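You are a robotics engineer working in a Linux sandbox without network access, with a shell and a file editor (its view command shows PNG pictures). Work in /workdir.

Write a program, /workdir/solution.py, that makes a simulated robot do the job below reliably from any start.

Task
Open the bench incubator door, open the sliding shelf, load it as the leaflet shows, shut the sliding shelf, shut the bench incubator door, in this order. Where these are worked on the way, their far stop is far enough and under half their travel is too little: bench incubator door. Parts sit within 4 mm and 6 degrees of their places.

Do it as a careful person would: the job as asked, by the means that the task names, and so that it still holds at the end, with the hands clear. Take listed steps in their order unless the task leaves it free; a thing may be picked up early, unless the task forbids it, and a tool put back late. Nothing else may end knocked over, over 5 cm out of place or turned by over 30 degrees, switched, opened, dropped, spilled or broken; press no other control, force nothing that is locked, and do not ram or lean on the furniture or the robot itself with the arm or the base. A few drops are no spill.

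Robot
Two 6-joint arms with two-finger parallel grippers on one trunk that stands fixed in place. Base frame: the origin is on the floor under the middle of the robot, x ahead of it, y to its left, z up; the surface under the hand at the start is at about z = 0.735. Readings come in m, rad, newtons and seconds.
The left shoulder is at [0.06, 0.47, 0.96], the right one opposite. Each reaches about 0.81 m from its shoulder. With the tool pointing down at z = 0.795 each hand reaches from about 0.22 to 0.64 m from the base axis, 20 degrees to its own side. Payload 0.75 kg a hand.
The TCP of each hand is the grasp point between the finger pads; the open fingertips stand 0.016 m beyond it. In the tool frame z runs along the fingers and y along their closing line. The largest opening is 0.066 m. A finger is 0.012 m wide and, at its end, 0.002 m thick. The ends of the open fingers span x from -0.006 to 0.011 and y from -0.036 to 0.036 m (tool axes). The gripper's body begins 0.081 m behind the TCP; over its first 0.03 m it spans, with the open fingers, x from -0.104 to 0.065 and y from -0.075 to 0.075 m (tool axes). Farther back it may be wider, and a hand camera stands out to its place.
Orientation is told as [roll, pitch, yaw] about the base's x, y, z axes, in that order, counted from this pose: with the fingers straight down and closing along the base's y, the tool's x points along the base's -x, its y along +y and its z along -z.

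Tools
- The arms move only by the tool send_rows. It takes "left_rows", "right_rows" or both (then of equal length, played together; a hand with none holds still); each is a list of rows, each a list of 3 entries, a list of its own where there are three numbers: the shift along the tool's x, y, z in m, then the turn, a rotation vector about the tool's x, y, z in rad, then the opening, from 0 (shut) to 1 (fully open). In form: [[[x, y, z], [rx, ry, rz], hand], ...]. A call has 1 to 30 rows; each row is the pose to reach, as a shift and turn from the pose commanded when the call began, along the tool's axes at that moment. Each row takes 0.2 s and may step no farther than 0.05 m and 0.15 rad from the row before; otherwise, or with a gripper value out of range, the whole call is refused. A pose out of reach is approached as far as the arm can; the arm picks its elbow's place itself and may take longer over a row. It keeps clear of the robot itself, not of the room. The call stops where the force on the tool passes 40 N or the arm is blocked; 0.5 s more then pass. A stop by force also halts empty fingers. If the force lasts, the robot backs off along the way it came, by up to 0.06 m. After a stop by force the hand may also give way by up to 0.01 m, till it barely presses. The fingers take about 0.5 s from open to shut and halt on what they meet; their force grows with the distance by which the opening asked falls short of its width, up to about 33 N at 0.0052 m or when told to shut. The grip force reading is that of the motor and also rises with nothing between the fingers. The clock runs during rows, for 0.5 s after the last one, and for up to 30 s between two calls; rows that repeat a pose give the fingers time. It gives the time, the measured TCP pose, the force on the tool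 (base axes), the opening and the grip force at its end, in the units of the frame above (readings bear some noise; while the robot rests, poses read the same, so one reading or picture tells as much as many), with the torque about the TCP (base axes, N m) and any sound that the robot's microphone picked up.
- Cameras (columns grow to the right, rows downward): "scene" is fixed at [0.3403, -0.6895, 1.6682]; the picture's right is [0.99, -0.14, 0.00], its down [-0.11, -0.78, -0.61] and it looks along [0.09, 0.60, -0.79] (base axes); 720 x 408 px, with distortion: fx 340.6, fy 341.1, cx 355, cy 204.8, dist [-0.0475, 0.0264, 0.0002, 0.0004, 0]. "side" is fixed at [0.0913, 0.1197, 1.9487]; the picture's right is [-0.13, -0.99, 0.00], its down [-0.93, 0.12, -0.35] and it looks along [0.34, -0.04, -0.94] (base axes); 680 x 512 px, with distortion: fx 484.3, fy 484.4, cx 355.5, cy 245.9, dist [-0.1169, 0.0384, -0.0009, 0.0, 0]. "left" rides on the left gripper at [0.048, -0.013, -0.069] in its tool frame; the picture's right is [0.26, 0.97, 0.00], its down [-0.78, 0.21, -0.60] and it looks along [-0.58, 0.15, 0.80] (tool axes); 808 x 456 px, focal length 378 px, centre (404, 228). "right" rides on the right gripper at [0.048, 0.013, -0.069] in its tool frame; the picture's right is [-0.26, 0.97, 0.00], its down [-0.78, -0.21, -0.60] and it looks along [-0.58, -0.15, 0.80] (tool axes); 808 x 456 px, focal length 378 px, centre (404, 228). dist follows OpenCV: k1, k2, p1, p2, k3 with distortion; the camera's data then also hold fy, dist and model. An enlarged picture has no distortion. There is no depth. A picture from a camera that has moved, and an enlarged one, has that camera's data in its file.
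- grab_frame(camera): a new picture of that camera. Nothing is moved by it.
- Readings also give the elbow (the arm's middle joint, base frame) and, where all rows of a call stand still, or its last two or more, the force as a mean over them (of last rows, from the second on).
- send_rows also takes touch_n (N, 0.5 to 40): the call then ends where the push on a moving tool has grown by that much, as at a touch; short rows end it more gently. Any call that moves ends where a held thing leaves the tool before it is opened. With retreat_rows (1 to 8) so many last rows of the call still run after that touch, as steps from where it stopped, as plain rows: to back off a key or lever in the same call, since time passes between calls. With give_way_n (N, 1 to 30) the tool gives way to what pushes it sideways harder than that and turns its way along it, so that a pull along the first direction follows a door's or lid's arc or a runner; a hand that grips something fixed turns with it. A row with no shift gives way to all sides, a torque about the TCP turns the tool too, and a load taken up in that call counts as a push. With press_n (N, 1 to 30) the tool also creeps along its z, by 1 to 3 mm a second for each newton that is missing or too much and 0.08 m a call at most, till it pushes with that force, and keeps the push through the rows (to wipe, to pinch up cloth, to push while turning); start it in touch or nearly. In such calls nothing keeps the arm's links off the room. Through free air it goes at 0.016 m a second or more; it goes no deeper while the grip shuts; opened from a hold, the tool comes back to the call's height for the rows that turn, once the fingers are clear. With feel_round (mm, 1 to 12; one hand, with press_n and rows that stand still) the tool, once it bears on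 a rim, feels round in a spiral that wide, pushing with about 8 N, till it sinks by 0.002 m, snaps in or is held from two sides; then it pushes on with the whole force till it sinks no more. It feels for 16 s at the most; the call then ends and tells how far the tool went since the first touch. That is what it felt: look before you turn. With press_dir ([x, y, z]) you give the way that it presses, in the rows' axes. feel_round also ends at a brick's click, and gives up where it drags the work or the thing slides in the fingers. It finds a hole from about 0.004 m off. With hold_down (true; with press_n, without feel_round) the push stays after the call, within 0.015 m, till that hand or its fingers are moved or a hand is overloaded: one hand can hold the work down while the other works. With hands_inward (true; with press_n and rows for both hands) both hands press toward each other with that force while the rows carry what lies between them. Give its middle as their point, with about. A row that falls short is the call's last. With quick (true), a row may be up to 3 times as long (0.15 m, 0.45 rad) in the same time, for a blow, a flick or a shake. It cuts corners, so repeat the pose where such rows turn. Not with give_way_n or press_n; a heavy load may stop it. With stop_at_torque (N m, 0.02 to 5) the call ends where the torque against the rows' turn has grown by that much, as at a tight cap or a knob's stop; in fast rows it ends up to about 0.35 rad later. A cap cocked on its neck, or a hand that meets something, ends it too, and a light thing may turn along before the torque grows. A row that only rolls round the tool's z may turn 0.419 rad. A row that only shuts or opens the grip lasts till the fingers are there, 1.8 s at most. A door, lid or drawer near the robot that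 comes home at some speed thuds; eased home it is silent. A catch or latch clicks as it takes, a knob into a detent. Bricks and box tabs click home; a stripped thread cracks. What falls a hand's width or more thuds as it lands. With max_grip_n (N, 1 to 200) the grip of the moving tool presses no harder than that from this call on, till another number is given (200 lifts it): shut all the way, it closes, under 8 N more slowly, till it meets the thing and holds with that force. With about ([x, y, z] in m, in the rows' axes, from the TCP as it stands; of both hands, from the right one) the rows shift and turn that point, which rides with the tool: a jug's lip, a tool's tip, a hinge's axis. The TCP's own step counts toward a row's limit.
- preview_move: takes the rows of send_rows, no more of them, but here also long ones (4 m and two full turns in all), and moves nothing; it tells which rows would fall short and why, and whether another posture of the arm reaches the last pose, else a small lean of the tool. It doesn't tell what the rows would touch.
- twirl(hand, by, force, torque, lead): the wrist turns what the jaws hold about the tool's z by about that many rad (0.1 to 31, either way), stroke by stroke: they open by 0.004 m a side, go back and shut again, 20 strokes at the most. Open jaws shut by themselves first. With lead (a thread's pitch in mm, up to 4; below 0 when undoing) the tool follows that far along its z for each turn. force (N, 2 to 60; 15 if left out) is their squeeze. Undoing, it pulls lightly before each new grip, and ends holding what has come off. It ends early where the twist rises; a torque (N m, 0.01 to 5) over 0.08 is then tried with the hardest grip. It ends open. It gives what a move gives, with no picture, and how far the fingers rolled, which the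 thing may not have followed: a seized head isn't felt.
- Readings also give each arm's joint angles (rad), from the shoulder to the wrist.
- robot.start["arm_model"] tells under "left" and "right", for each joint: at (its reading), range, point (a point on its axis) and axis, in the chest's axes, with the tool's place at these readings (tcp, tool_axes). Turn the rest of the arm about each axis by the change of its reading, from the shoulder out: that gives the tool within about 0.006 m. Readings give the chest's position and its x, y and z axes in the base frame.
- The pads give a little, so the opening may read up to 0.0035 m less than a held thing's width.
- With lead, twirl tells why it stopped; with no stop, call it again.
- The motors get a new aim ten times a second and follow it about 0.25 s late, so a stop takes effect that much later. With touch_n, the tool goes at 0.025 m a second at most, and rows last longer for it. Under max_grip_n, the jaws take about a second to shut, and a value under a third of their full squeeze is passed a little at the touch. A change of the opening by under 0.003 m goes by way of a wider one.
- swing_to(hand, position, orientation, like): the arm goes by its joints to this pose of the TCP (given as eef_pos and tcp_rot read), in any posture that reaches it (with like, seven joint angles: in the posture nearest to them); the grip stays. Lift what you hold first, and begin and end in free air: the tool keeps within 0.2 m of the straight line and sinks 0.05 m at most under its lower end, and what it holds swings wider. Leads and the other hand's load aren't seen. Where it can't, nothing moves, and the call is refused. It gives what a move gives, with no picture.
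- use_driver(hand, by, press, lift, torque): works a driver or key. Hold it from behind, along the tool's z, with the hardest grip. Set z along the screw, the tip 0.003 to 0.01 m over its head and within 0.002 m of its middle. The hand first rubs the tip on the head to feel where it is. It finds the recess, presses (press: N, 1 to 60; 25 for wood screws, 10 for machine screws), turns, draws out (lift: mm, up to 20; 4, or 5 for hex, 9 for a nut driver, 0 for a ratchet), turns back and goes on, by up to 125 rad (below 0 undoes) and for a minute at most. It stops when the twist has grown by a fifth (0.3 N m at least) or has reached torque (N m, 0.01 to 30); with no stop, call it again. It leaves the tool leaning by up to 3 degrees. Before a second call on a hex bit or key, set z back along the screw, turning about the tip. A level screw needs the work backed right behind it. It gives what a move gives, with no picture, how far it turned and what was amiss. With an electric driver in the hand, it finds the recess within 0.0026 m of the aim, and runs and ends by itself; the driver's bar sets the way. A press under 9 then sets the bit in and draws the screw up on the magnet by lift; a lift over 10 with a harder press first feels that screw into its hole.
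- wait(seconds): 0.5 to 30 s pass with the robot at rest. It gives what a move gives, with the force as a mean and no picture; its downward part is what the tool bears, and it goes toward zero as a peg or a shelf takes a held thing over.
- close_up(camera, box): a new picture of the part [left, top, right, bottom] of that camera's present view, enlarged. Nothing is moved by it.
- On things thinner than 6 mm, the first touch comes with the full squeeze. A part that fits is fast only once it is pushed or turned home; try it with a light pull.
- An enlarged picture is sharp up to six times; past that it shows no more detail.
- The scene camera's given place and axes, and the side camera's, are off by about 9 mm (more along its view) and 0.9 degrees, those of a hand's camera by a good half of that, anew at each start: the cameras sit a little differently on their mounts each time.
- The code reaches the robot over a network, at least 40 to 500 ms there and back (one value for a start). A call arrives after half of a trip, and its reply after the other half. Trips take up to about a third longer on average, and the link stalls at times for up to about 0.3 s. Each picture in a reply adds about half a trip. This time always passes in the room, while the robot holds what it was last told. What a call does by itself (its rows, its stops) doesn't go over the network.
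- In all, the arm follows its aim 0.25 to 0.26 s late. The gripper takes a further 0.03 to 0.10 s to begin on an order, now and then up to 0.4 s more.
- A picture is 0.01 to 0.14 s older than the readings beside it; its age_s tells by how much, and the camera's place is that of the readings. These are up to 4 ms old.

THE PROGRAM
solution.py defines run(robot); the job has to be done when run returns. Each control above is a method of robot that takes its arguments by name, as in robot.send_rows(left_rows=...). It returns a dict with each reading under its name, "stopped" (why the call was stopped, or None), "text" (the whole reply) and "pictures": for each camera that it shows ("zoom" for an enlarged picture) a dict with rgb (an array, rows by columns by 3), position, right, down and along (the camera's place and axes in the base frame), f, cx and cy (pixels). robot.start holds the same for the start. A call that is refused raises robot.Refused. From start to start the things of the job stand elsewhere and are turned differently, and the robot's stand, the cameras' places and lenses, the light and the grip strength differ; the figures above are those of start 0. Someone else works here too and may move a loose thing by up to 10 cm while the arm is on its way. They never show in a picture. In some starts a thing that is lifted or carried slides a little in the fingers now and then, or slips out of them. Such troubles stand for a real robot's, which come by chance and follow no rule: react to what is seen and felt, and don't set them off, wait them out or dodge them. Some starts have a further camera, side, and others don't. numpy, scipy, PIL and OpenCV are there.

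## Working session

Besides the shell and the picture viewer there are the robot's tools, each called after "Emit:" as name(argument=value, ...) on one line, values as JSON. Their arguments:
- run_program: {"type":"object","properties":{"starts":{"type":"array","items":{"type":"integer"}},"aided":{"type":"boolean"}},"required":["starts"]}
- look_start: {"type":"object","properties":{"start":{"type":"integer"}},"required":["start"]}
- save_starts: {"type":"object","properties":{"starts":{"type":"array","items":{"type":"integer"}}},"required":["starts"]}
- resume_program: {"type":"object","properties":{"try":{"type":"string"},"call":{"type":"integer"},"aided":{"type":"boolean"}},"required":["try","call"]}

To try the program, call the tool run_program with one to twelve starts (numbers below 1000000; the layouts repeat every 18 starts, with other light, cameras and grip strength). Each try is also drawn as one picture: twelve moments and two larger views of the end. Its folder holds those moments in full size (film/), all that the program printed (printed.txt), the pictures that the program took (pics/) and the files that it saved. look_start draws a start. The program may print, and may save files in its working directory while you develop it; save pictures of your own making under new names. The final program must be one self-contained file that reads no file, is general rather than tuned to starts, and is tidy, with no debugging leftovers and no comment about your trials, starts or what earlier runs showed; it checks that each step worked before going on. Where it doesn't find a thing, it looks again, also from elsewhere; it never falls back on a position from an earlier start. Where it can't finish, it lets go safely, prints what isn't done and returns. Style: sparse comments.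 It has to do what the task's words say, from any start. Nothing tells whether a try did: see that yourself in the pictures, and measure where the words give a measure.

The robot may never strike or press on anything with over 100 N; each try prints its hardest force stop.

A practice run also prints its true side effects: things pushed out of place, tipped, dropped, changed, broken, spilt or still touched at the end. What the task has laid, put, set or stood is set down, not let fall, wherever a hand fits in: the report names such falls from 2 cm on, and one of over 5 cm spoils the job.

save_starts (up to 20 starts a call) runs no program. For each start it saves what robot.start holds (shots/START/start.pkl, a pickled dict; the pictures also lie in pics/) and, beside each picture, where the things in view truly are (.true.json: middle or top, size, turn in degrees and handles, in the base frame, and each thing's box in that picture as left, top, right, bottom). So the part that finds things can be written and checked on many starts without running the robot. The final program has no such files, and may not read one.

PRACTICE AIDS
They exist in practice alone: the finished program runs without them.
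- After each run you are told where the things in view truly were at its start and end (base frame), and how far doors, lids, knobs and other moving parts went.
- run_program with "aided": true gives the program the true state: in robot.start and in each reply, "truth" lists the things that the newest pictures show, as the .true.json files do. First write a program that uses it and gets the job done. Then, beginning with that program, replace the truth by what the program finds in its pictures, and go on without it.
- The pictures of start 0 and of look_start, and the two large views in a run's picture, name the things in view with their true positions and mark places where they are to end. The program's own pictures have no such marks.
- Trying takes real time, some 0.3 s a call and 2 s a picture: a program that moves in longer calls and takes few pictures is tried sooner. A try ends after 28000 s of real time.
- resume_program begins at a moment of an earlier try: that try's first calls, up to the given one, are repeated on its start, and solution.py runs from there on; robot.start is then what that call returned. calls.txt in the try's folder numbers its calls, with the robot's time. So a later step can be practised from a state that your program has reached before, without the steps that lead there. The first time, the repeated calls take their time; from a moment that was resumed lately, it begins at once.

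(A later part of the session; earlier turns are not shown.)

```bash
cd /workdir; cat src/g_plan.py
```

```text
# ---------------------------------------------------------------- planning

ROOMY = 0.012
TOUCHING = 500
DOOR_OPEN, SHELF_OUT, SHELF_ENOUGH = np.radians(80), 0.201, 0.192
LEVERS = np.array([0.55, 0.5, 0.4, 0.22, 0.22, 0.11])
UP = np.array([0, 0, 1.0])


class Thing:
    def __init__(self, kind, frame):
        self.kind, self.frame = kind, frame
        self.lost = self.seated = False

    @property
    def solid(self):
        return carry(self.frame, self.kind.solid)

    @property
    def points(self):
        return carry(self.frame, self.kind.edges[::5, 0])


class Bench:
    """Where everything is believed to be."""

    def __init__(self, cabinet):
        self.cabinet = cabinet
        self.angle, self.deck = 0.0, self.deck_at(0)
        self.things, self.tray = [], join()

    def door_at(self, angle):
        return self.cabinet @ flat(-0.0038, -0.17, 0, angle)

    def deck_at(self, out):
        return self.cabinet @ flat(0.1187 - out, 0, 0.088)

    @property
    def out(self):
        return -(inverse(self.deck_at(0)) @ self.deck)[0, 3]

    def bearing(self, tool):
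        """The angle of the door at which its handle would be at this hand."""
        x, y = (inverse(self.door_at(0)) @ tool)[:2, 3]
        return np.arctan2(-x, y)

    def on_shelf(self, thing):
        return thing.frame[2, 3] > self.deck[2, 3] - 0.01

    def slide(self, deck):
        for thing in filter(self.on_shelf, self.things):
            thing.frame = deck @ inverse(self.deck) @ thing.frame
        self.deck = deck

    def opened(self, out):
        later = copy.copy(self)
        later.angle, later.deck = DOOR_OPEN, self.deck_at(out)
        return later

    def fittings(self):
        return join(carry(self.door_at(self.angle), join(DOOR, DOOR_HANDLE)), carry(self.deck, join(SHELF, SHELF_HANDLE)))

    def furniture(self):
        return join(GROUND, self.tray, carry(self.cabinet, join(ROOM, CABINET)), self.fittings())

    def solids(self, without=None):
        return join(self.furniture(), *[thing.solid for thing in self.things if thing is not without])

    def fit(self, thing, shots, doubt):
        tilt = 12 * doubt * self.on_shelf(thing)
        spread = [doubt, doubt, 0.002 + tilt / 25, tilt, tilt, 0 if thing.kind.round else 20 * doubt]
        fit = Fit(thing.kind.edges, thing.frame, shots, spread, self.solids(thing))
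        dbg('    fit', thing.kind.name, len(shots), round(fit.support, 2), fit.count, fit.change * 1e3, 'off', off(thing.kind, fit.frame))  # DEV
        return fit

    def refit(self, thing, shots, doubt):
        fit = self.fit(thing, shots, doubt)
        if fit.support > GOOD_FIT:
            thing.frame, thing.lost = fit.frame, False
        return fit.support > GOOD_FIT

    def with_deck(self, deck):
        other = copy.copy(self)
        other.things = [copy.copy(thing) for thing in self.things]
        other.slide(deck)
        return other

    def refit_shelf(self, shots, spread, shifts=(0,)):
        guesses = [self.deck @ flat(shift) for shift in shifts]
        for _ in range(2):
            fit = max((Fit(SHELF_EDGES, deck, shots, spread, self.with_deck(deck).solids()) for deck in guesses),
                      key=lambda fit: fit.support)
            guesses = [fit.frame]
        dbg('    shelf', len(shots), round(fit.support, 2), fit.count, (fit.frame - self.deck)[:3, 3] * 1e3, off(None, fit.frame), moving())  # DEV
        if fit.support > POOR_FIT:
            self.slide(fit.frame)
        return fit.support > POOR_FIT

    def misses(self, thing, shot, blockers):
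        """Whether a picture has a good view of a thing's place, and the thing is not there."""
        blockers, sight = join(blockers, self.solids(thing)), shot.eye - thing.frame[:3, 3]
        if norm(sight) > 0.3 or unit(sight)[2] < 0.6 or shot.shows(thing.points, blockers).mean() < 0.4:
            return False
        fit = Fit(thing.kind.edges, thing.frame, [shot], [0.003, 0.003, 0.002, 0, 0, 0.03], blockers)
        if fit.support < GOOD_FIT: dbg('    MISSES?', thing.kind.name, round(fit.support, 2), fit.count, sight, off(thing.kind, thing.frame))  # DEV
        return fit.count > 30 and fit.support < POOR_FIT


class Seat:
    """A place in the leaflet's load, on the shelf or on what is in another seat."""

    def __init__(self, kind, nest, offset, base=None):
        self.kind, self.nest, self.offset, self.base, self.thing = kind, NESTS[nest], offset, base, None
        self.depth = WELL_DEPTH if base else self.nest.height - offset[2, 3]

    def frame(self, bench):
        if self.base and self.base.thing:
            return self.base.thing.frame @ self.offset
        return bench.deck @ self.nest.frame @ self.offset

    def goal(self, bench):
        """Where a full grip can bring the thing: above the pan's seat there is only room for a pinch."""
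        return bench.deck @ PAN_WAY[0] if self.kind is PAN else self.frame(bench)


def leaflet():
    carrier, across = Seat(CARRIER, "carrier", flat()), flat(yaw=np.pi / 2)
    return [Seat(PAN, "pan", across), Seat(LOGGER, "logger", across), carrier,
            *[Seat(DISH, "carrier", flat(*well), carrier) for well in WELLS],
            *[Seat(kind, name, flat(z=0.026 * level)) for name, kind in FLASKS.items() for level in range(3)]]


def shifted(frames, shifts):
    return frames + pose(np.zeros(np.shape(shifts) + (3,)), shifts) * [[1], [1], [1], [0]]


def hazard(arm, tools, gap, world, load=join(), roomy=ROOMY):
    """How risky each pose of the hand is; over TOUCHING where it is out of reach or touches something."""
    q = arm.angles(tools)
    allowed = arm.allows(q)
    result, q = np.full(allowed.shape, 10.0 * TOUCHING), q[allowed]
    costs = 60 * (0.55 - q[:, 4]).clip(0) + 20 * (0.5 - q[:, 2] + arm.crook).clip(0)
    costs += 40 * (0.15 - np.minimum(q - arm.limits[:, 0], arm.limits[:, 1] - q)).clip(0).sum(1)
    for first in range(0, len(q), 1000):
        solids = arm_solids(arm, q[first:first + 1000], min(gap, SPAN), load)
        room = clearance(solids.reshape(-1, 1, 8, 3), world, roomy).reshape(solids.shape[:2])
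        costs[first:first + 1000] += (17 * (1 - room / roomy) ** 3 + TOUCHING * (room < 0.0005)).sum(1)
    result[allowed] = costs
    return result


def way_out(arm, tool, gap, world, length, load=join()):
    """The pose that the roomiest straight move of this length, more or less upward, leads to."""
    ways = unit(np.vstack([UP, -tool[:3, 2], *[np.c_[circle(lean, count=12), np.ones(12)] for lean in (0.3, 0.8, 2)]]))
    tools = shifted(tool, ways[:, None] * np.linspace(0, length, int(length / 0.005))[1:, None])
    return tools[np.argmin(hazard(arm, tools, gap, world, load).mean(1) + 0.7 * (np.arange(len(ways)) > 1)), -1]


def depth_of(kind, frame, world):
    """How far a thing has to rise to be above whatever hems it in."""
    lifts = np.arange(0.004, 0.075, 0.001)
    free = clearance(carry(frame, kind.solid) + lifts[:, None, None, None] * UP, world) > 0.0035
    return lifts[free.argmax()]


def levelled(arm, q, up, wanted):
    """Joint angles with the hand tipped about the wrist, so that its direction up points as wanted."""
    tool, points, _ = arm.frames(q)
    now = tool[:, :3, :3] @ up
    axis = np.cross(now, wanted)
    spin = unit(axis) * np.arctan2(norm(axis), (now * wanted).sum(1))[:, None]
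    rotation = Rotation.from_rotvec(spin).as_matrix() @ tool[:, :3, :3]
    return arm.angles(pose(rotation, points[:, 5] + arm.hand * rotation[..., 2]))


class Roadmap:
    """Legs through free air between two sets of joint angles. A load, whose upward axis is up, stays level."""

    def __init__(self, arm, ends, gap, world, load=join(), up=None):
        self.arm, self.ends, self.gap, self.world, self.load, self.up = arm, np.array(ends), gap, world, load, up
        self.at_ends = self.room(self.ends)

    def room(self, q):
        return clearance(arm_solids(self.arm, q, self.gap, self.load), self.world, 0.03)

    def free(self, q, margin):
        near_ends = (self.at_ends - 0.001 + 0.07 * norm((q[:, None] - self.ends) * LEVERS)).min(1)
        return self.arm.allows(q, 0.06) & (self.room(q) > np.minimum(margin, near_ends))

    def leg(self, first, last):
        share = np.linspace(0, 1, 3 + int(norm((last - first) * LEVERS) / 0.008))[:, None]
        q = first + share * (last - first)
        if self.up is None:
            return q
        ups = self.arm.forward([first, last])[:, :3, :3] @ self.up
        return levelled(self.arm, q, self.up, unit(ups[0] + share * (ups[1] - ups[0])))

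    def stops(self, count, daring):
        share = RANDOM.uniform(-1.5, 2.5, (count, 1)).clip(0, 1)
        noise = RANDOM.normal(size=(count, 6)) / LEVERS * RANDOM.choice([0, 0.2, 1], (count, 1)) * daring
        tools = self.arm.forward(self.ends[0] + share * (self.ends[1] - self.ends[0]) + noise)
        q = self.arm.angles(shifted(tools, RANDOM.uniform(0, (1.06 - tools[:, 2, 3:]).clip(0.03)) * UP))
        return q if self.up is None else levelled(self.arm, q, self.up, UP)

    def search(self, nodes, margin):
        costs = norm((nodes[:, None] - nodes) * LEVERS) + 0.1
        legs = {}
        for _ in range(2000):
            before, chain = dijkstra(costs, indices=1, return_predecessors=True)[1], [0]
            while before[chain[-1]] >= 0:
                chain.append(before[chain[-1]])
            for a, b in itertools.pairwise(chain):
                if (a, b) not in legs:
                    q = self.leg(nodes[a], nodes[b])
                    if (np.abs(np.diff(q, axis=0)).max() > 0.25 or not self.free(q[::6], margin).all()
                            or not self.free(q, margin).all()):
                        costs[a, b] = costs[b, a] = 0
                        break
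                    legs[a, b] = q
            else:
                return [legs[pair] for pair in itertools.pairwise(chain)]
        return []

    def exits(self, end, stops, margin):
        """Corners of ways from an end to some of the stops, found by growing branches toward them."""
        branches, found = [[end]], []
        for number, stop in enumerate(stops):
            branch = min(branches[:1 + number % 3 * len(stops)], key=lambda way: norm((way[-1] - stop) * LEVERS))
            q = self.leg(branch[-1], stop)
            free = self.free(q[:20], margin)
            free = self.free(q, margin) if free.all() else free
            if free.all():
                found.append(branch[1:] + [stop])
                if len(found) == 4:
                    break
            elif free.argmin() > 3:
                branches.append(branch + [q[free.argmin() - 2]])
        return [corner for way in found for corner in way]

    def legs(self):
        legs = self.search(self.ends, 0.02)
        for margin, daring in ((0.02, 0.05), (0.015, 0.1), (0.011, 0.07), (0.008, 0.15), (0.005, 0.1)):
            if legs:
                break
            stops = self.stops(200, daring)
            stops = stops[self.free(stops, margin)]
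            exits = [self.exits(end, stops[30:], margin) for end in self.ends]
            if all(exits):
                legs = self.search(np.vstack([self.ends, *exits, stops[:30]]), margin)
        if not legs:
            raise Retry(f"no free way for the {self.arm.name} arm")
        return legs


def hold_costs(kind, holds, frames, world, seated=False):
    """The hazard of each hold (arm, grasp) at each frame, for each of the thing's equal turns."""
    frames, costs = frames[..., None, :, :] @ kind.turns, []
    for arm, grasp in holds:
        tools = frames @ grasp.tool
        cost = hazard(arm, tools, grasp.ajar if seated else grasp.wide, world)
        usable = cost < TOUCHING
        if not seated:
            cost[usable] += np.max([hazard(arm, shifted(tools[usable], lift * UP), grasp.width, world).clip(0, most)
                                    for lift, most in ((0.015, 200), (0.035, 100), (0.06, 60))], 0)
        costs.append(cost)
    return np.array(costs)


def in_the_open(kind, spots, world):
    """At which spots a thing can be lifted straight up, clear of everything."""
    solids = kind.solid @ np.swapaxes(spots[:, None, :3, :3], 2, 3) + spots[:, None, None, :3, 3]
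    return np.all([clearance(solids + lift * UP, world) > 0.013 for lift in (0.016, 0.05, 0.08, 0.11)], 0)


def free_spots(kind, world):
    yaws = np.arange(0, 2 * np.pi / len(kind.turns) - 0.01, np.pi / 8)
    spots = np.array([flat(x, y, TABLE, yaw) for x in np.r_[0.235:0.3:0.01, 0.315:0.56:0.02]
                      for y in np.arange(-0.5, 0.66, 0.025) for yaw in yaws])
    spots = spots[(spots[:, 0, :3] @ kind.solid.reshape(-1, 3).T).min(1) + spots[:, 0, 3] > 0.21]
    return spots[in_the_open(kind, spots, world)]


class Move:
    """One carry: which arm takes the thing, how, and to which spot on the table (None: to its goal)."""

    def __init__(self, cost, thing, hold, spot=None):
        self.cost, self.thing, (self.arm, self.grasp), self.spot = cost, thing, hold, spot


class Router:
    """Ways to bring a thing to a goal, directly or by setting it down for another hold."""

    def __init__(self, arms, thing, goal, now, later, keep_clear=join()):
        self.thing, self.goal, self.keep_clear = thing, goal, keep_clear
        self.now, self.later = now.solids(thing), later.solids(thing)
        self.holds = list(itertools.product(arms, thing.kind.grasps))
        self.own = np.array([grasp.cost for _, grasp in self.holds])
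        self.here = hold_costs(thing.kind, self.holds, thing.frame, self.now).min(1)
        self.there = 2 * hold_costs(thing.kind, self.holds, goal, self.later, True).min(1)

    def direct(self):
        costs = self.here + self.own + self.there
        return Move(costs.min(), self.thing, self.holds[costs.argmin()])

    def best_at(self, spots, costs, world):
        order = np.argsort(costs.reshape(2, -1))[:, :5] + [[0], [len(costs) // 2]]
        order = order[costs[order] <= max(TOUCHING, costs.min())]
        totals = hold_costs(self.thing.kind, [self.holds[k] for k in order], spots, world).min(2) + costs[order, None]
        return totals.min(0), order[totals.argmin(0)]

    def relay(self):
        spots = free_spots(self.thing.kind, join(self.now, self.thing.solid, self.keep_clear))
        first, choice = self.best_at(spots, self.here + self.own, self.now)
        first += 15 + 10 * (norm((spots - self.thing.frame)[:, :2, 3]) + norm((spots - self.goal)[:, :2, 3]))
        usable = first <= max(TOUCHING, first.min())
        spots, first, choice = spots[usable], first[usable], choice[usable]
        placer = self.holds[self.there.argmin()][0]
        for onward in (self.there, self.there.min() + np.array([80 if arm is placer else 160 for arm, _ in self.holds])):
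            costs = first + self.best_at(spots, onward + self.own, self.later)[0]
            if costs.min() < TOUCHING:
                break
        return Move(costs.min(), self.thing, self.holds[choice[costs.argmin()]], spots[costs.argmin()])
```

```bash
cd /workdir; cat src/h_hand.py; cat src/z_dev.py
```

```text
# ---------------------------------------------------------------- handling

HOVER = 0.006
GAZES = np.array([about(2, yaw) @ about(1, lean) @ about(0, roll) @ DOWN for yaw in np.arange(16) * np.pi / 8
                  for lean in (-0.7, -0.35, 0, 0.3, 0.6) for roll in (-0.35, 0, 0.35)])


class Hand(Arm):
    """An arm that knows the bench and handles the things on it."""

    def __init__(self, link, name):
        super().__init__(link, name)
        self.rest = flat(0.27, self.side * 0.45, 1.05) @ pose(DOWN)
        self.bench = self.other = self.thing = self.held = self.grasp = None

    @property
    def load(self):
        return carry(self.held, self.thing.kind.solid) if self.thing else join()

    @property
    def width(self):
        return self.grasp.width if self.thing else self.opening

    @property
    def world(self):
        return self.bench.solids(self.thing)

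    def park(self):
        if norm((self.tool - self.rest)[:3, 3]) > 0.02:
            self.travel(self.rest)

    def travel(self, tool):
        if tool is not self.rest:
            self.other.park()
        self.trim = np.zeros(6)
        up, pace = (self.held[:3, 2], 0.03) if self.thing else (None, 0.04)
        for leg in Roadmap(self, [self.aimed, self.angles(tool)], self.width, self.world, self.load, up).legs():
            self.follow(leg[1:], pace)

    def clear_of(self, tool, length):
        return way_out(self, tool, self.width, self.world, length, self.load)

    def back_off(self, length):
        self.line(self.clear_of(self.forward(self.aimed), length), 0.012)

    def views(self, points, without=None, distances=(0.17, 0.22, 0.28)):
        """Pictures of these points, each from another side."""
        sight = carry(self.mount, np.outer(distances, unit(np.array([0, -0.3, 1]))))
        tools = np.concatenate([pose(GAZES, points.mean(0) - GAZES @ reach) for reach in sight])
        tools = tools[hazard(self, tools, SPAN, self.world, roomy=0.03) < 1]
        blockers, sights = self.bench.solids(without), (tools @ self.mount)[:, :3, 3] - points.mean(0)
        shown = np.array([copy.copy(self.open_shot).stand(tool).shows(points, blockers).mean() for tool in tools])
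        merit = shown + 0.7 * unit(sights)[:, 2] - norm(sights) + RANDOM.normal(0, 0.02, len(tools))
        while (shown > 0.15).any():
            effort = norm((self.angles(tools) - self.aimed) * LEVERS)
            best = np.argmax(merit - 0.4 * effort + (shown > 0.15) * 100)
            self.travel(tools[best])
            if self.opening < SPAN:
                self.grip(SPAN)
            yield self.watch()
            shown[best] = 0
            merit -= 0.5 * np.exp(-(norm(unit(sights) - unit(sights[best])) / 0.4) ** 2)

    def watch(self):
        """Take a picture, and note which of the things that it should show are gone."""
        shot = self.look()
        blockers = carry(shot.tool, self.load)
        for thing in self.bench.things:
            if thing is not self.thing and not thing.seated and not thing.lost:
                thing.lost = self.bench.misses(thing, shot, blockers)
        return shot

    def find_again(self, thing):
        """Look at a thing where it is believed to be."""
        for shot in itertools.islice(self.views(thing.points, thing), 2):
            if self.bench.refit(thing, [shot], 0.008):
                return shot
        thing.lost = True
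        raise Retry(f"the {thing.kind.name} is not where it was")

    def reach(self, tool, tolerance=0.002):
        self.line(tool, 0.012)
        for _ in range(3):
            dbg('      reach', (self.tool - tool)[:3, 3] * 1e3)  # DEV
            if norm((self.tool - tool)[:3, 3]) < tolerance:
                return
            self.correct()
        if norm((self.tool - tool)[:3, 3]) > 0.006:
            raise Retry(f"something is in the way of the {self.name} hand")

    def pick(self, thing, grasp):
        kind, shots = thing.kind, [self.find_again(thing)]
        world, hold = self.bench.solids(thing), grasp.tool
        thing.frame = thing.frame @ kind.turns[hold_costs(kind, [(self, grasp)], thing.frame, world).argmin()]
        self.opening = grasp.wide
        self.travel(self.clear_of(thing.frame @ hold, 0.035))
        shots.append(self.watch())
        if thing.lost:
            raise Retry(f"the {kind.name} has moved")
        self.bench.refit(thing, shots, 0.003)
        thing.lost = True
        self.reach(thing.frame @ hold)
        self.grip(0)
        dbg('    gripped', kind.name, self.gap, grasp.width)  # DEV
        if not grasp.holds(self.gap):
            self.grip(grasp.wide)
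            raise Retry(f"the grip missed the {kind.name}")
        slip = inverse(self.tool) @ thing.frame @ hold
        self.held = twist(np.r_[slip[:3, 3] * [1, 0, 1], rotvec(slip[:3, :3]) * [0, 1, 0]]) @ inverse(hold)
        self.thing, self.grasp, thing.lost = thing, grasp, False
        self.trim, self.aimed = np.zeros(6), self.q
        if self.bench.on_shelf(thing):
            self.line(shifted(self.tool, max(depth_of(kind, thing.frame, world) + 0.004, 0.02) * UP), 0.008)
        else:
            self.back_off(0.025)
        self.see_load()

    def see_load(self):
        """Measure how the thing lies between the fingers."""
        if not self.grasp.holds(self.gap):
            raise Retry(f"the {self.thing.kind.name} slipped out")
        shot, give = self.watch(), 0.1 if self.width < 0.004 else 0.01
        fit = Fit(self.thing.kind.edges, shot.tool @ self.held, [shot], [0.006, 0.001, 0.006, give, 0.15, give],
                  self.world, shot.tool @ flat(*self.grasp.pads))
        dbg('    load', self.thing.kind.name, round(fit.support, 2), fit.count, fit.change * 1e3, self.gap, off(self.thing.kind, fit.frame))  # DEV
        if fit.support > GOOD_FIT:
            self.held = inverse(shot.tool) @ fit.frame
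        return shot

    def suited(self, frames):
        """That one of the frames, in any of the load's equal turns, which gives the hand most room."""
        frames = (frames[..., None, :, :] @ self.thing.kind.turns).reshape(-1, 4, 4)
        costs = hazard(self, frames @ inverse(self.held), self.grasp.ajar, self.world)
        return frames[np.argmin(costs + 10 * norm((frames - self.tool)[:, :3, 3]))]

    def bring(self, frame, height):
        """Carry the load to where a short straight move leads to this height above a frame."""
        near = self.clear_of(self.holding_at(frame, height), 0.025)
        self.back_off(0.02)
        self.travel(near)
        self.see_load()

    def holding_at(self, frame, lift=0.0):
        tool = shifted(frame @ inverse(self.held), lift * UP)
        q = self.angles(tool)
        if not self.allows(q, 0.06) or clearance(arm_solids(self, q[None], self.width), self.world)[0] < -0.002:
            raise Retry(f"the hand has no room to set the {self.thing.kind.name} down as it is held")
        return tool

    def above(self, frame):
        return (self.tool - frame @ inverse(self.held))[2, 3]

    def set_down(self, frames):
        frame = self.suited(frames)
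        height = depth_of(self.thing.kind, frame, self.world) + 0.002
        self.bring(frame, height)
        self.line(self.holding_at(frame, height), 0.008)
        for press in (0.001, 0.003):
            self.line(self.holding_at(frame, -press), 0.005)
            if self.above(frame) < 0.001:
                break
        dbg('    down', self.above(frame) * 1e3)  # DEV
        if self.above(frame) > 0.011:
            raise Retry(f"the {self.thing.kind.name} met something on its way down")
        self.release(self.grasp.wide, 0.035)

    def insert(self, middle, depth):
        """Lower the load, which is just above its seat, between guides of this depth."""
        for x, y in ((0, 0), (0, 0), (-1, 0), (1, 0), (0, 1), (0, -1)):
            frame = flat(0.0014 * x, 0.0014 * y) @ middle
            self.reach(self.holding_at(frame, depth + HOVER), 0.003)
            self.see_load()
            self.aim(self.holding_at(frame, depth - 0.001), self.held[:3, 3])
            self.dip(self.holding_at(frame, max(depth - 0.01, -0.002))[2, 3])
            dbg('    dipped', depth, (self.tool @ self.held - frame)[:3, 3] * 1e3)  # DEV
            if self.above(frame) < max(depth - 0.003, 0.6 * depth):
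                if self.above(frame) > 0.0025:
                    self.line(self.holding_at(frame, -0.002), 0.008)
                    dbg('    lowered', (self.tool @ self.held - frame)[:3, 3] * 1e3)  # DEV
                if self.above(frame) < 0.003 + 0.1 * depth:
                    return self.release(self.grasp.ajar, 0.035 + depth)
        raise Retry(f"the {self.thing.kind.name} does not go into its place")

    def release(self, opening, length):
        self.relax()
        if self.thing:
            self.thing.frame, self.thing = self.tool @ self.held, None
        self.grip(opening)
        self.back_off(length)

    def recover(self):
        """Get clear after a mishap, and set down what is still in the hand."""
        self.trim = np.zeros(6)
        self.relax()
        if self.thing and not self.grasp.holds(self.gap):
            self.thing.lost = True
            self.release(self.grasp.ajar, 0.03)
        elif self.thing:
            self.back_off(0.03)
            self.see_load()
            self.set_down(free_spots(self.thing.kind, self.world))
        elif clearance(arm_solids(self, self.q[None], self.width), self.world)[0] < ROOMY:
            self.back_off(0.035)

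    def let_go(self):
        """Lower the load where it is, till something bears it, and release it."""
        if self.thing:
            with contextlib.suppress(Retry):
                while (self.tool - self.forward(self.aimed))[2, 3] < 0.005:
                    self.line(shifted(self.forward(self.aimed), -0.004 * UP))
            self.release(self.grasp.ajar, 0.04)


import glob, os, pickle, time, traceback
_run = run
_DBG = []
_S = dict(base=0, step=0, truth=[], job=None, t=0)
def dbg(*a):
    with open('dbg.txt', 'a') as f, np.printoptions(precision=1, suppress=True, linewidth=200, legacy='1.25'):
        print(f'[{_S["base"] + len(_DBG)}]', *[round(float(x), 4) if isinstance(x, float) else x for x in a], file=f)
def _to_truth():
    c = _S['job'].bench.cabinet
    return flat(0.51, round(c[1, 3] / 0.05) * 0.05, c[2, 3]) @ inverse(c)
def off(kind, frame):
    if not _S['truth'] or not _S['job'].bench: return ''
    F = _to_truth() @ frame
    if kind is None:
        o = [t['now'] for t in _S['truth'] if t['name'] == 'sliding shelf']
        return (F[:3, 3] - [0.6287 - o[0], round(F[1, 3] / 0.05) * 0.05, 0.823]) * 1e3 if o else ''
    T = [t for t in _S['truth'] if 'size' in t and 'centre' in t and t['name'].split()[-1] == kind.name.split()[-1]]
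    if not T: return ''
    P = kind.solid.reshape(-1, 3); c = carry(F, (P.min(0) + P.max(0)) / 2); t = min(T, key=lambda t: norm(c - t['centre']))
    yaw = np.radians(t['yaw'] + 90 * (kind.name[-5:] in ('flask', 'rrier')))
    return f"{((c - t['centre']) * 1e3).round(1).tolist()} {0 if kind.round else np.degrees(wrap(yaw_of(F) - yaw, np.pi)):.1f}deg tilt{t['tilt']}"
def moving(): return [t['now'] for t in _S['truth'] if 'now' in t]
def say(m): dbg('  MOVE', m.thing.kind.name, m.arm.name, round(m.cost), m.grasp.args, m.thing.frame[:2, 3] * 1e3, None if m.spot is None else (m.spot[:2, 3] * 1e3, round(float(yaw_of(m.spot)), 2)))
def checkpoint(job, name):
    job.left.link.call('wait', seconds=0.5)
    dbg('==== STEP', _S['step'], name, 't', _S['t'], 'cpu', round(time.process_time()))
    b = job.bench
    if b:
        pickle.dump({a.name: (a.offsets, a.mount, a.given_mount) for a in job.hands}, open('cal.pkl', 'wb'))
        pickle.dump(dict(step=_S['step'], bench={k: v for k, v in vars(b).items() if k != 'things'}, things=[(t.kind.name, t.frame) for t in b.things],
                         seats=[b.things.index(s.thing) if s.thing else None for s in job.seats],
                         hands=[{k: getattr(h, k) for k in ('offsets', 'mount', 'given_mount', 'opening')} for h in job.hands], start=_S['start']),
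                    open(f'state_{_S["base"] + len(_DBG)}_{_S["t"]}.pkl', 'wb'))
    _S['step'] += 1
def restore(job, steps):
    _S['job'] = job; st = _S.get('state')
    if st:
        b = job.bench = job.left.bench = job.right.bench = Bench(st['bench']['cabinet']); vars(b).update(st['bench'])
        b.things = [Thing({k.name: k for k in STOCK}[n], f) for n, f in st['things']]
        for s, i in zip(job.seats, st['seats']): s.thing = None if i is None else b.things[i]
        for s in job.seats:
            if s.thing: s.thing.seated = True
        job.left.link.call('wait', seconds=0.5)
        for h, v in zip(job.hands, st['hands']): vars(h).update(v); h.aimed = h.q; h.open_shot = h.look()
        _S['step'] = st['step']
    steps = steps[_S['step']:globals().get('LAST_STEP')]
    return experiment(job, steps) or [] if 'experiment' in globals() else steps
def _strip(r):
    r = dict(r); r['pictures'] = {c: {a: b for a, b in p.items() if a != 'rgb'} for c, p in r.get('pictures', {}).items()}
    return r
class _Spy:
    def __init__(s, robot):
        s._r = robot; s.start = robot.start; s.Refused = robot.Refused; s.last = _strip(robot.start)
        if robot.start.get('time_s', 1) > 0:
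            f = min(sorted(glob.glob('/workdir/runs/*_' + os.getcwd().split('_')[-1] + '/state_*.pkl'))[::-1], key=lambda f: abs(float(f[:-4].split('_')[-1]) - robot.start['time_s']))
            _S['base'] = int(f.split('_')[-2]); _S['state'] = pickle.load(open(f, 'rb')); s.start = _S['state']['start']; dbg('resumed', f, robot.start['time_s'])
        _S['start'] = _strip(s.start)
    def __getattr__(s, name):
        def f(**k):
            try: r = getattr(s._r, name)(**k)
            except s.Refused as e:
                _DBG.append(dict(name=name, args=k, reply={'pictures': {}}, read=s.last)); dbg('REFUSED', name, e); raise
            if 'time_s' in r: s.last = _strip(r); _S['t'] = r['time_s']
            if r.get('truth'): _S['truth'] = r['truth']
            _DBG.append(dict(name=name, args=k, reply=_strip(r), read=s.last))
            odd = [l for l in r['text'].split('\n') if not l.startswith(('time_s', 'left_', 'right_', 'chest', 'left joints', 'right joints', 'taken', 'head pan', 'stops so far')) and 'times; it has' not in l]
            if odd: dbg('REPLY', odd)
            return r
        return f
def run(robot):
    try: _run(_Spy(robot)); checkpoint(_S['job'], 'END')
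    except Exception:
        dbg(traceback.format_exc()); print("CRASH")
    finally:
        dbg('cpu', time.process_time(), 'MB', __import__('resource').getrusage(0).ru_maxrss // 1024)
        pickle.dump((_S['start'], _DBG), open('log.pkl', 'wb'))
```

```bash
cd /workdir; cat src/i_job.py; cat mk.sh lg ed.py
```

```text
# ---------------------------------------------------------------- the job

SURVEY = ((0.33, 0.99, 1.2, 0.15), (0.29, 1.04, 0.1, -0.4), (0.26, 0.95, -0.4, 0.0),
          (0.37, 1.04, -1.4, -0.15), (0.42, 1.05, -2.7, 0.15))
DOOR_HOLD = flat(-0.047, 0.31, 0.179) @ pose(DOWN) @ flat(-PAD)
SHELF_HOLD = flat(-0.108, 0.031, 0.0245) @ pose(about(1, -0.9) @ DOWN) @ flat(-PAD, 0, -0.008)
RELAY_AREA = block((-310, -150), (-170, 200), (0, 16))


class Job:
    def __init__(self, robot):
        link = Link(robot)
        self.hands = self.left, self.right = Hand(link, "left"), Hand(link, "right")
        self.left.other, self.right.other = self.right, self.left
        self.bench, self.seats, self.shots = None, leaflet(), []

    def sweep(self):
        shots = []
        self.right.follow(self.right.angles(self.right.rest), 0.045)
        for hand in self.hands:
            for row, y in enumerate((0.01, 0.15, 0.29, 0.43)):
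                for x, z, yaw, lean in SURVEY[::(-1) ** (row + 1)]:
                    q = hand.angles(flat(x, hand.side * y, z, hand.side * (yaw + 0.2 * row - 0.3))
                                    @ pose(about(1, lean) @ DOWN))
                    if hand.allows(q, 0.04):
                        hand.follow(q, 0.045)
                        shots.append(hand.look())
            hand.follow(hand.angles(hand.rest), 0.045)
        return shots

    def survey(self):
        self.shots += self.sweep()
        calibration = Calibration(self.hands, self.shots)
        bench = self.take_stock()
        calibration.level([(thing.kind.edges, thing.frame, TABLE + thing.kind.raised) for thing in bench.things],
                          bench.furniture())
        bench = self.take_stock()
        flasks = join(*[thing.solid for thing in bench.things if thing.kind.raised]).reshape(-1, 3) * 1000
        bench.tray = block(*np.c_[flasks.min(0) - 20, flasks.max(0) + 20][:2], (0, flasks[:, 2].min()))
        self.bench = self.left.bench = self.right.bench = bench

    def take_stock(self):
        cabinet = find_cabinet(self.shots)
        if cabinet is None:
            raise Retry("the incubator was not found")
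        bench = Bench(cabinet)
        for kind, count in STOCK.items():
            fits = spot(kind, self.shots, TABLE + kind.raised, bench.furniture(), most=count + 1)
            fits.sort(key=lambda fit: -fit.support)
            dbg('found', kind.name, [(round(float(f.score), 2), round(float(f.support), 2)) for f in fits])  # DEV
            if len(fits) < count or fits[count - 1].support < GOOD_FIT:
                raise Retry(f"not every {kind.name} was found")
            bench.things += [Thing(kind, fit.frame) for fit in fits[:count]]
        return bench

    def swing_door(self, hand, angles):
        """Lead the door by its handle through these angles, till it stays behind."""
        bench = self.bench
        hand.opening = 0.036
        hold = bench.door_at(bench.angle) @ DOOR_HOLD
        hand.travel(shifted(hold, 0.06 * UP))
        hand.reach(hold)
        hand.grip(0)
        start = bench.angle - bench.bearing(hand.tool)
        try:
            if not 0.008 < hand.gap < 0.015:
                raise Retry("the grip missed the door's handle")
            for before, angle in itertools.pairwise([bench.angle, *angles]):
                arc = [bench.door_at(step) @ DOOR_HOLD for step in np.linspace(before, angle, 12)[1:]]
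                hand.follow(hand.angles(arc), 0.012)
                dbg('   door', np.degrees([angle, start + bench.bearing(hand.tool)]), hand.link.readings[hand.name + '_wrist_force'])  # DEV
                if (angle - start - bench.bearing(hand.tool)) * np.sign(angle - before) > 0.013 and angle != angles[0]:
                    break
        finally:
            bench.angle = start + bench.bearing(hand.tool)
            hand.release(0.036, 0.05)
            self.see_door(hand)

    def see_door(self, hand):
        bench = self.bench
        frame = bench.door_at(bench.angle)
        for shot in itertools.islice(hand.views(carry(frame, DOOR_EDGES[DOOR_EDGES[:, 0, 1] > 0.2, 0])), 3):
            fit = Fit(DOOR_EDGES, frame, [shot], [0, 0, 0, 0, 0, 0.06], bench.solids())
            dbg('   see door', round(fit.support, 2), fit.count, np.degrees([bench.angle, bench.angle + fit.change[5]]), moving())  # DEV
            if fit.support > GOOD_FIT:
                bench.angle += fit.change[5]
                return

    def halfway(self):
        """The angle of the door at which its handle is as near to one arm as to the other."""
        return min(np.linspace(0.3, 1.2, 30), key=lambda angle: abs((self.bench.door_at(angle) @ DOOR_HOLD)[1, 3]))

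    def open_door(self):
        if self.bench.angle < self.halfway() - 0.1:
            self.swing_door(self.left, [self.halfway()])
        self.swing_door(self.right, np.radians(np.arange(78, 96, 0.7)))
        if self.bench.angle < np.radians(78):
            raise Retry("the door is not open far enough")

    def shut_door(self):
        if self.bench.angle > self.halfway() + 0.1:
            self.swing_door(self.right, [self.halfway()])
        self.swing_door(self.left, np.radians(np.arange(1.5, -3, -0.7)))
        if self.bench.angle > np.radians(1):
            raise Retry("the door is not shut")

    def slide_shelf(self, places, lag=0.0033):
        """Lead the shelf by its handle through these places, till it stays behind by lag."""
        bench, hand = self.bench, self.left
        hand.opening = 0.03
        hold = bench.deck @ SHELF_HOLD
        hand.travel(hold @ flat(z=-0.05))
        hand.reach(hold)
        hand.grip(0)
        start, way = hand.tool[0, 3], np.sign(places[-1] - places[0])
        try:
            if not 0.005 < hand.gap < 0.013:
                raise Retry("the grip missed the shelf's handle")
            for place in places:
                hand.line(bench.deck @ flat(bench.out - place) @ SHELF_HOLD, 0.008)
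                dbg('   shelf', place, bench.out + start - hand.tool[0, 3], hand.link.readings[hand.name + '_wrist_force'])  # DEV
                if (place - bench.out - start + hand.tool[0, 3]) * way > lag and place != places[0]:
                    break
        finally:
            bench.slide(bench.deck @ flat(hand.tool[0, 3] - start))
            hand.release(0.03, 0.045)
            self.see_shelf()

    def see_shelf(self):
        bench, spread = self.bench, [0.012, 0.004, 0.003, 0, 0, 0.012]
        if bench.out < 0.05:
            return
        shots = list(itertools.islice(self.left.views(carry(bench.deck, SHELF_EDGES[::20, 0] + 0.002 * UP)), 3))
        if not bench.refit_shelf(shots, spread):
            bench.refit_shelf(shots, spread, np.arange(-0.016, bench.out + 0.008, 0.016))

    def open_shelf(self):
        self.slide_shelf(SHELF_OUT + np.array([-0.008, -0.003, 0.001]), 0.006)
        if self.bench.out < SHELF_ENOUGH:
            raise Retry("the shelf is not out far enough")

    def shut_shelf(self):
        if self.bench.out > 0.002:
            self.slide_shelf(np.arange(0.004, -0.02, -0.002))
        if self.bench.out > 0.003:
            raise Retry("the shelf is not shut")

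    def loose(self, *kinds):
        return [thing for kind in kinds for thing in self.bench.things if thing.kind is kind and not thing.seated]

    def carry_out(self, move):
        say(move)  # DEV
        if move.cost > TOUCHING:
            raise Retry(f"there is no way to move the {move.thing.kind.name}")
        move.arm.pick(move.thing, move.grasp)
        if move.spot is not None:
            move.arm.set_down(move.spot)
            self.seek_lost()

    def goal_of(self, thing, bench):
        return next(seat for seat in self.seats if seat.kind is thing.kind and not seat.thing).goal(bench)

    def make_room(self):
        """Move aside what the open door and shelf would cover, unless that is easier once the door is open."""
        bench, later = self.bench, self.bench.opened(SHELF_OUT)
        keep_clear = join(later.fittings(), carry(bench.cabinet, RELAY_AREA))
        self.seek_lost()
        for thing in self.loose(*STOCK) * 2:
            goal = self.goal_of(thing, later)
            if (in_the_open(thing.kind, thing.frame[None], keep_clear)[0]
                    and (thing.kind.raised or Router(self.hands, thing, goal, later, later).here.min() < 40)):
                continue
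            move, put_off = (Router(self.hands, thing, goal, now, later, keep_clear).relay()
                             for now in (bench, bench.opened(0)))
            if move.cost < min(TOUCHING, put_off.cost + 20):
                self.carry_out(move)
            elif put_off.cost < TOUCHING:
                keep_clear = join(keep_clear, carry(put_off.spot, thing.kind.solid))

    def next_move(self, seat):
        """The best carry toward filling a seat. What lies astray on the shelf is dealt with first."""
        bench = self.bench
        astray = [thing for thing in self.loose(*STOCK) if bench.on_shelf(thing)]
        for thing in astray:
            if thing.kind is not seat.kind:
                return Router(self.hands, thing, self.goal_of(thing, bench), bench, bench).relay()
        if astray and seat.kind is PAN:
            return Move(0, astray[0], (self.left, PAN_PINCH))
        routers = [Router(self.hands, thing, seat.goal(bench), bench, bench) for thing in astray or self.loose(seat.kind)]
        move = min((router.direct() for router in routers), key=lambda move: move.cost)
        if seat.kind is PAN:
            move.spot = seat.goal(bench)
        if move.cost > min(TOUCHING, routers[0].there.min() + 40):
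            move = min([move] + [router.relay() for router in routers], key=lambda move: move.cost)
        return move

    def fill(self, seat):
        for _ in range(8):
            self.seek_lost()
            if self.bench.out < SHELF_ENOUGH:
                self.open_shelf()
            move = self.next_move(seat)
            if move.cost > TOUCHING and not self.bench.on_shelf(move.thing):
                self.slide_shelf([0.055])
                self.make_room()
                self.open_shelf()
                move = self.next_move(seat)
            self.carry_out(move)
            if move.spot is None:
                hand, frame = move.arm, move.arm.suited(seat.frame(self.bench))
                if seat.kind is PAN:
                    self.thread_pan(frame)
                else:
                    hand.bring(frame, seat.depth + HOVER)
                hand.insert(frame, seat.depth)
                if self.check(seat, move.thing, hand):
                    return
        raise Retry(f"the {seat.kind.name} does not get into its place")

    def thread_pan(self, frame):
        """Take the pinched pan, just above the guides, behind the posts to its seat."""
        hand, deck = self.left, self.bench.deck
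        start = flat(*hand.thing.frame[:2, 3], deck[2, 3], yaw_of(hand.thing.frame))
        for stop in [start, *[stop for stop in deck @ PAN_WAY[1:] if stop[1, 3] < start[1, 3] + 0.03], frame]:
            for _ in range(3):
                hand.reach(hand.holding_at(stop, 0.019), 0.003)
                hand.see_load()
                if carry(hand.tool, hand.load)[..., 2].min() > deck[2, 3] + 0.014:
                    break
            else:
                raise Retry("the pan hangs too low")

    def check(self, seat, thing, hand):
        """Look whether a thing sits flat in its seat."""
        bench, kind = self.bench, thing.kind
        shots = list(itertools.islice(hand.views(thing.points, thing), 2))
        bench.refit_shelf(shots, [0.006, 0, 0, 0, 0, 0])
        fit = Fit(kind.edges, thing.frame, shots, [0.006, 0.006, 0.006, 0.12, 0.12, 0 if kind.round else 0.1],
                  bench.solids(thing))
        frame = min(seat.frame(bench) @ kind.turns, key=lambda frame: abs(yaw_of(inverse(frame) @ fit.frame)))
        errors = (carry(fit.frame, kind.solid) - carry(frame, kind.solid)).reshape(-1, 3)
        dbg('    CHECK', round(fit.support, 2), fit.count, fit.change * 1e3, off(kind, fit.frame), 'seat', off(kind, frame), 'err', errors.mean(0) * 1e3, errors[:, 2].max() * 1e3)  # DEV
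        thing.frame, thing.lost = fit.frame, fit.support < POOR_FIT
        thing.seated = not thing.lost and norm(errors.mean(0)[:2]) < 0.003 and errors[:, 2].max() < 0.0045
        seat.thing = thing if thing.seated else None
        if thing.seated:
            thing.frame = seat.frame(bench) @ flat(*(inverse(seat.frame(bench)) @ fit.frame)[:2, 3], 0,
                                                   yaw_of(inverse(frame) @ fit.frame))
        return thing.seated

    def seek_lost(self):
        for thing in self.bench.things * 2:
            if thing.lost:
                self.seek(thing)

    def seek(self, thing):
        """Look for a thing, first where it was last and then all over the bench."""
        bench, kind, last = self.bench, thing.kind, thing.frame[:2, 3]
        places = sorted(itertools.product((0.3, 0.48), np.arange(-0.5, 0.6, 0.18)), key=lambda place: norm(place - last))
        for place in np.array([last, *places]):
            hand = self.left if place[1] > bench.cabinet[1, 3] - 0.12 else self.right
            points = np.c_[circle(0.05, *place, 12), np.full(12, TABLE + 0.03)]
            points = np.vstack([points, points + 0.07 * UP])
            shots = list(itertools.islice(hand.views(points, thing, (0.24, 0.3)), 4))
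            others = join(*[other.solid for other in bench.things if not other.lost])
            fits = [fit for floor in TABLE + np.array([0, TRAY_HEIGHT, 0.092, 0.114, 0.144])
                    for fit in spot(kind, shots, floor, join(bench.furniture(), others), place + [[-0.16], [0.16]])]
            fits = [fit for fit in fits if fit.support > GOOD_FIT and fit.count > 80
                    and clearance(carry(fit.frame, kind.solid)[None], others)[0] > -0.004]
            dbg('   SEEK', kind.name, place * 1e3, len(shots), [(f.frame[:3, 3] * 1e3, round(float(f.support), 2), f.count, off(kind, f.frame)) for f in fits])  # DEV
            if fits:
                thing.frame, thing.lost = max(fits, key=lambda fit: fit.support).frame, False
                return
        raise Retry(f"the {kind.name} cannot be found")

    def clear_hands(self):
        for hand in self.hands:
            hand.recover()
        for hand in self.hands:
            hand.park()

    def give_up(self):
        if self.bench and self.insist(self.clear_hands):
            for hand in self.hands:
                with contextlib.suppress(Retry):
                    hand.let_go()

    def steps(self):
        return [("looking over the bench", self.survey), ("making room for the door", self.make_room),
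                ("opening the door", self.open_door), ("making room for the shelf", self.make_room),
                ("opening the shelf", self.open_shelf),
                *[(f"loading one {seat.kind.name}", lambda seat=seat: self.fill(seat)) for seat in self.seats],
                ("shutting the shelf", self.shut_shelf), ("shutting the door", self.shut_door),
                ("clearing the hands", self.clear_hands)]

    def insist(self, step):
        """Do a step, getting clear and starting afresh after each mishap. Returns the last one if it never works."""
        mishap = None
        for _ in range(5):
            try:
                if mishap and self.bench:
                    for hand in self.hands:
                        hand.recover()
                    self.see_shelf()
                return step()
            except Retry as latest:
                mishap = latest
                dbg('!!!! RETRY', mishap)  # DEV
        return mishap


def run(robot):
    job = Job(robot)
    steps = job.steps()
    steps = restore(job, steps)  # DEV
    for number, (name, step) in enumerate(steps):
        checkpoint(job, name)  # DEV
        mishap = job.insist(step)
        if mishap:
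            job.give_up()
            print(f"Stopped while {name}: {mishap}. Not done:", ", ".join(name for name, _ in steps[number:]))
            return
#!/bin/bash
# mk.sh [extra.py | 'python line' ...] : builds the development solution
cd /workdir; cat src/*.py > solution.py
for f in "$@"; do if [ -f "$f" ]; then cat "$f" >> solution.py; else echo "$f" >> solution.py; fi; done
python3 -m py_compile solution.py && rm -rf __pycache__
#!/bin/bash
# lg RUNDIR : compact log
grep -v '^  File\|^    [a-z~^]\|^Traceback\|^      *[~^]' /workdir/runs/$1/dbg.txt | sed 's/  */ /g; s/array//g; s/\[ /[/g; s/ \]/]/g'
def sub(f, a, b, n=1):
    f='/workdir/src/'+f if '/' not in f else f
    s=open(f).read(); assert s.count(a)==n, (f, a, s.count(a)); open(f,'w').write(s.replace(a,b))
def between(f, a, b, new):
    f='/workdir/src/'+f if '/' not in f else f
    s=open(f).read(); assert s.count(a)==1,(a,s.count(a)); i=s.index(a); j=s.index(b,i+1) if b else len(s); open(f,'w').write(s[:i]+new+s[j:])
```

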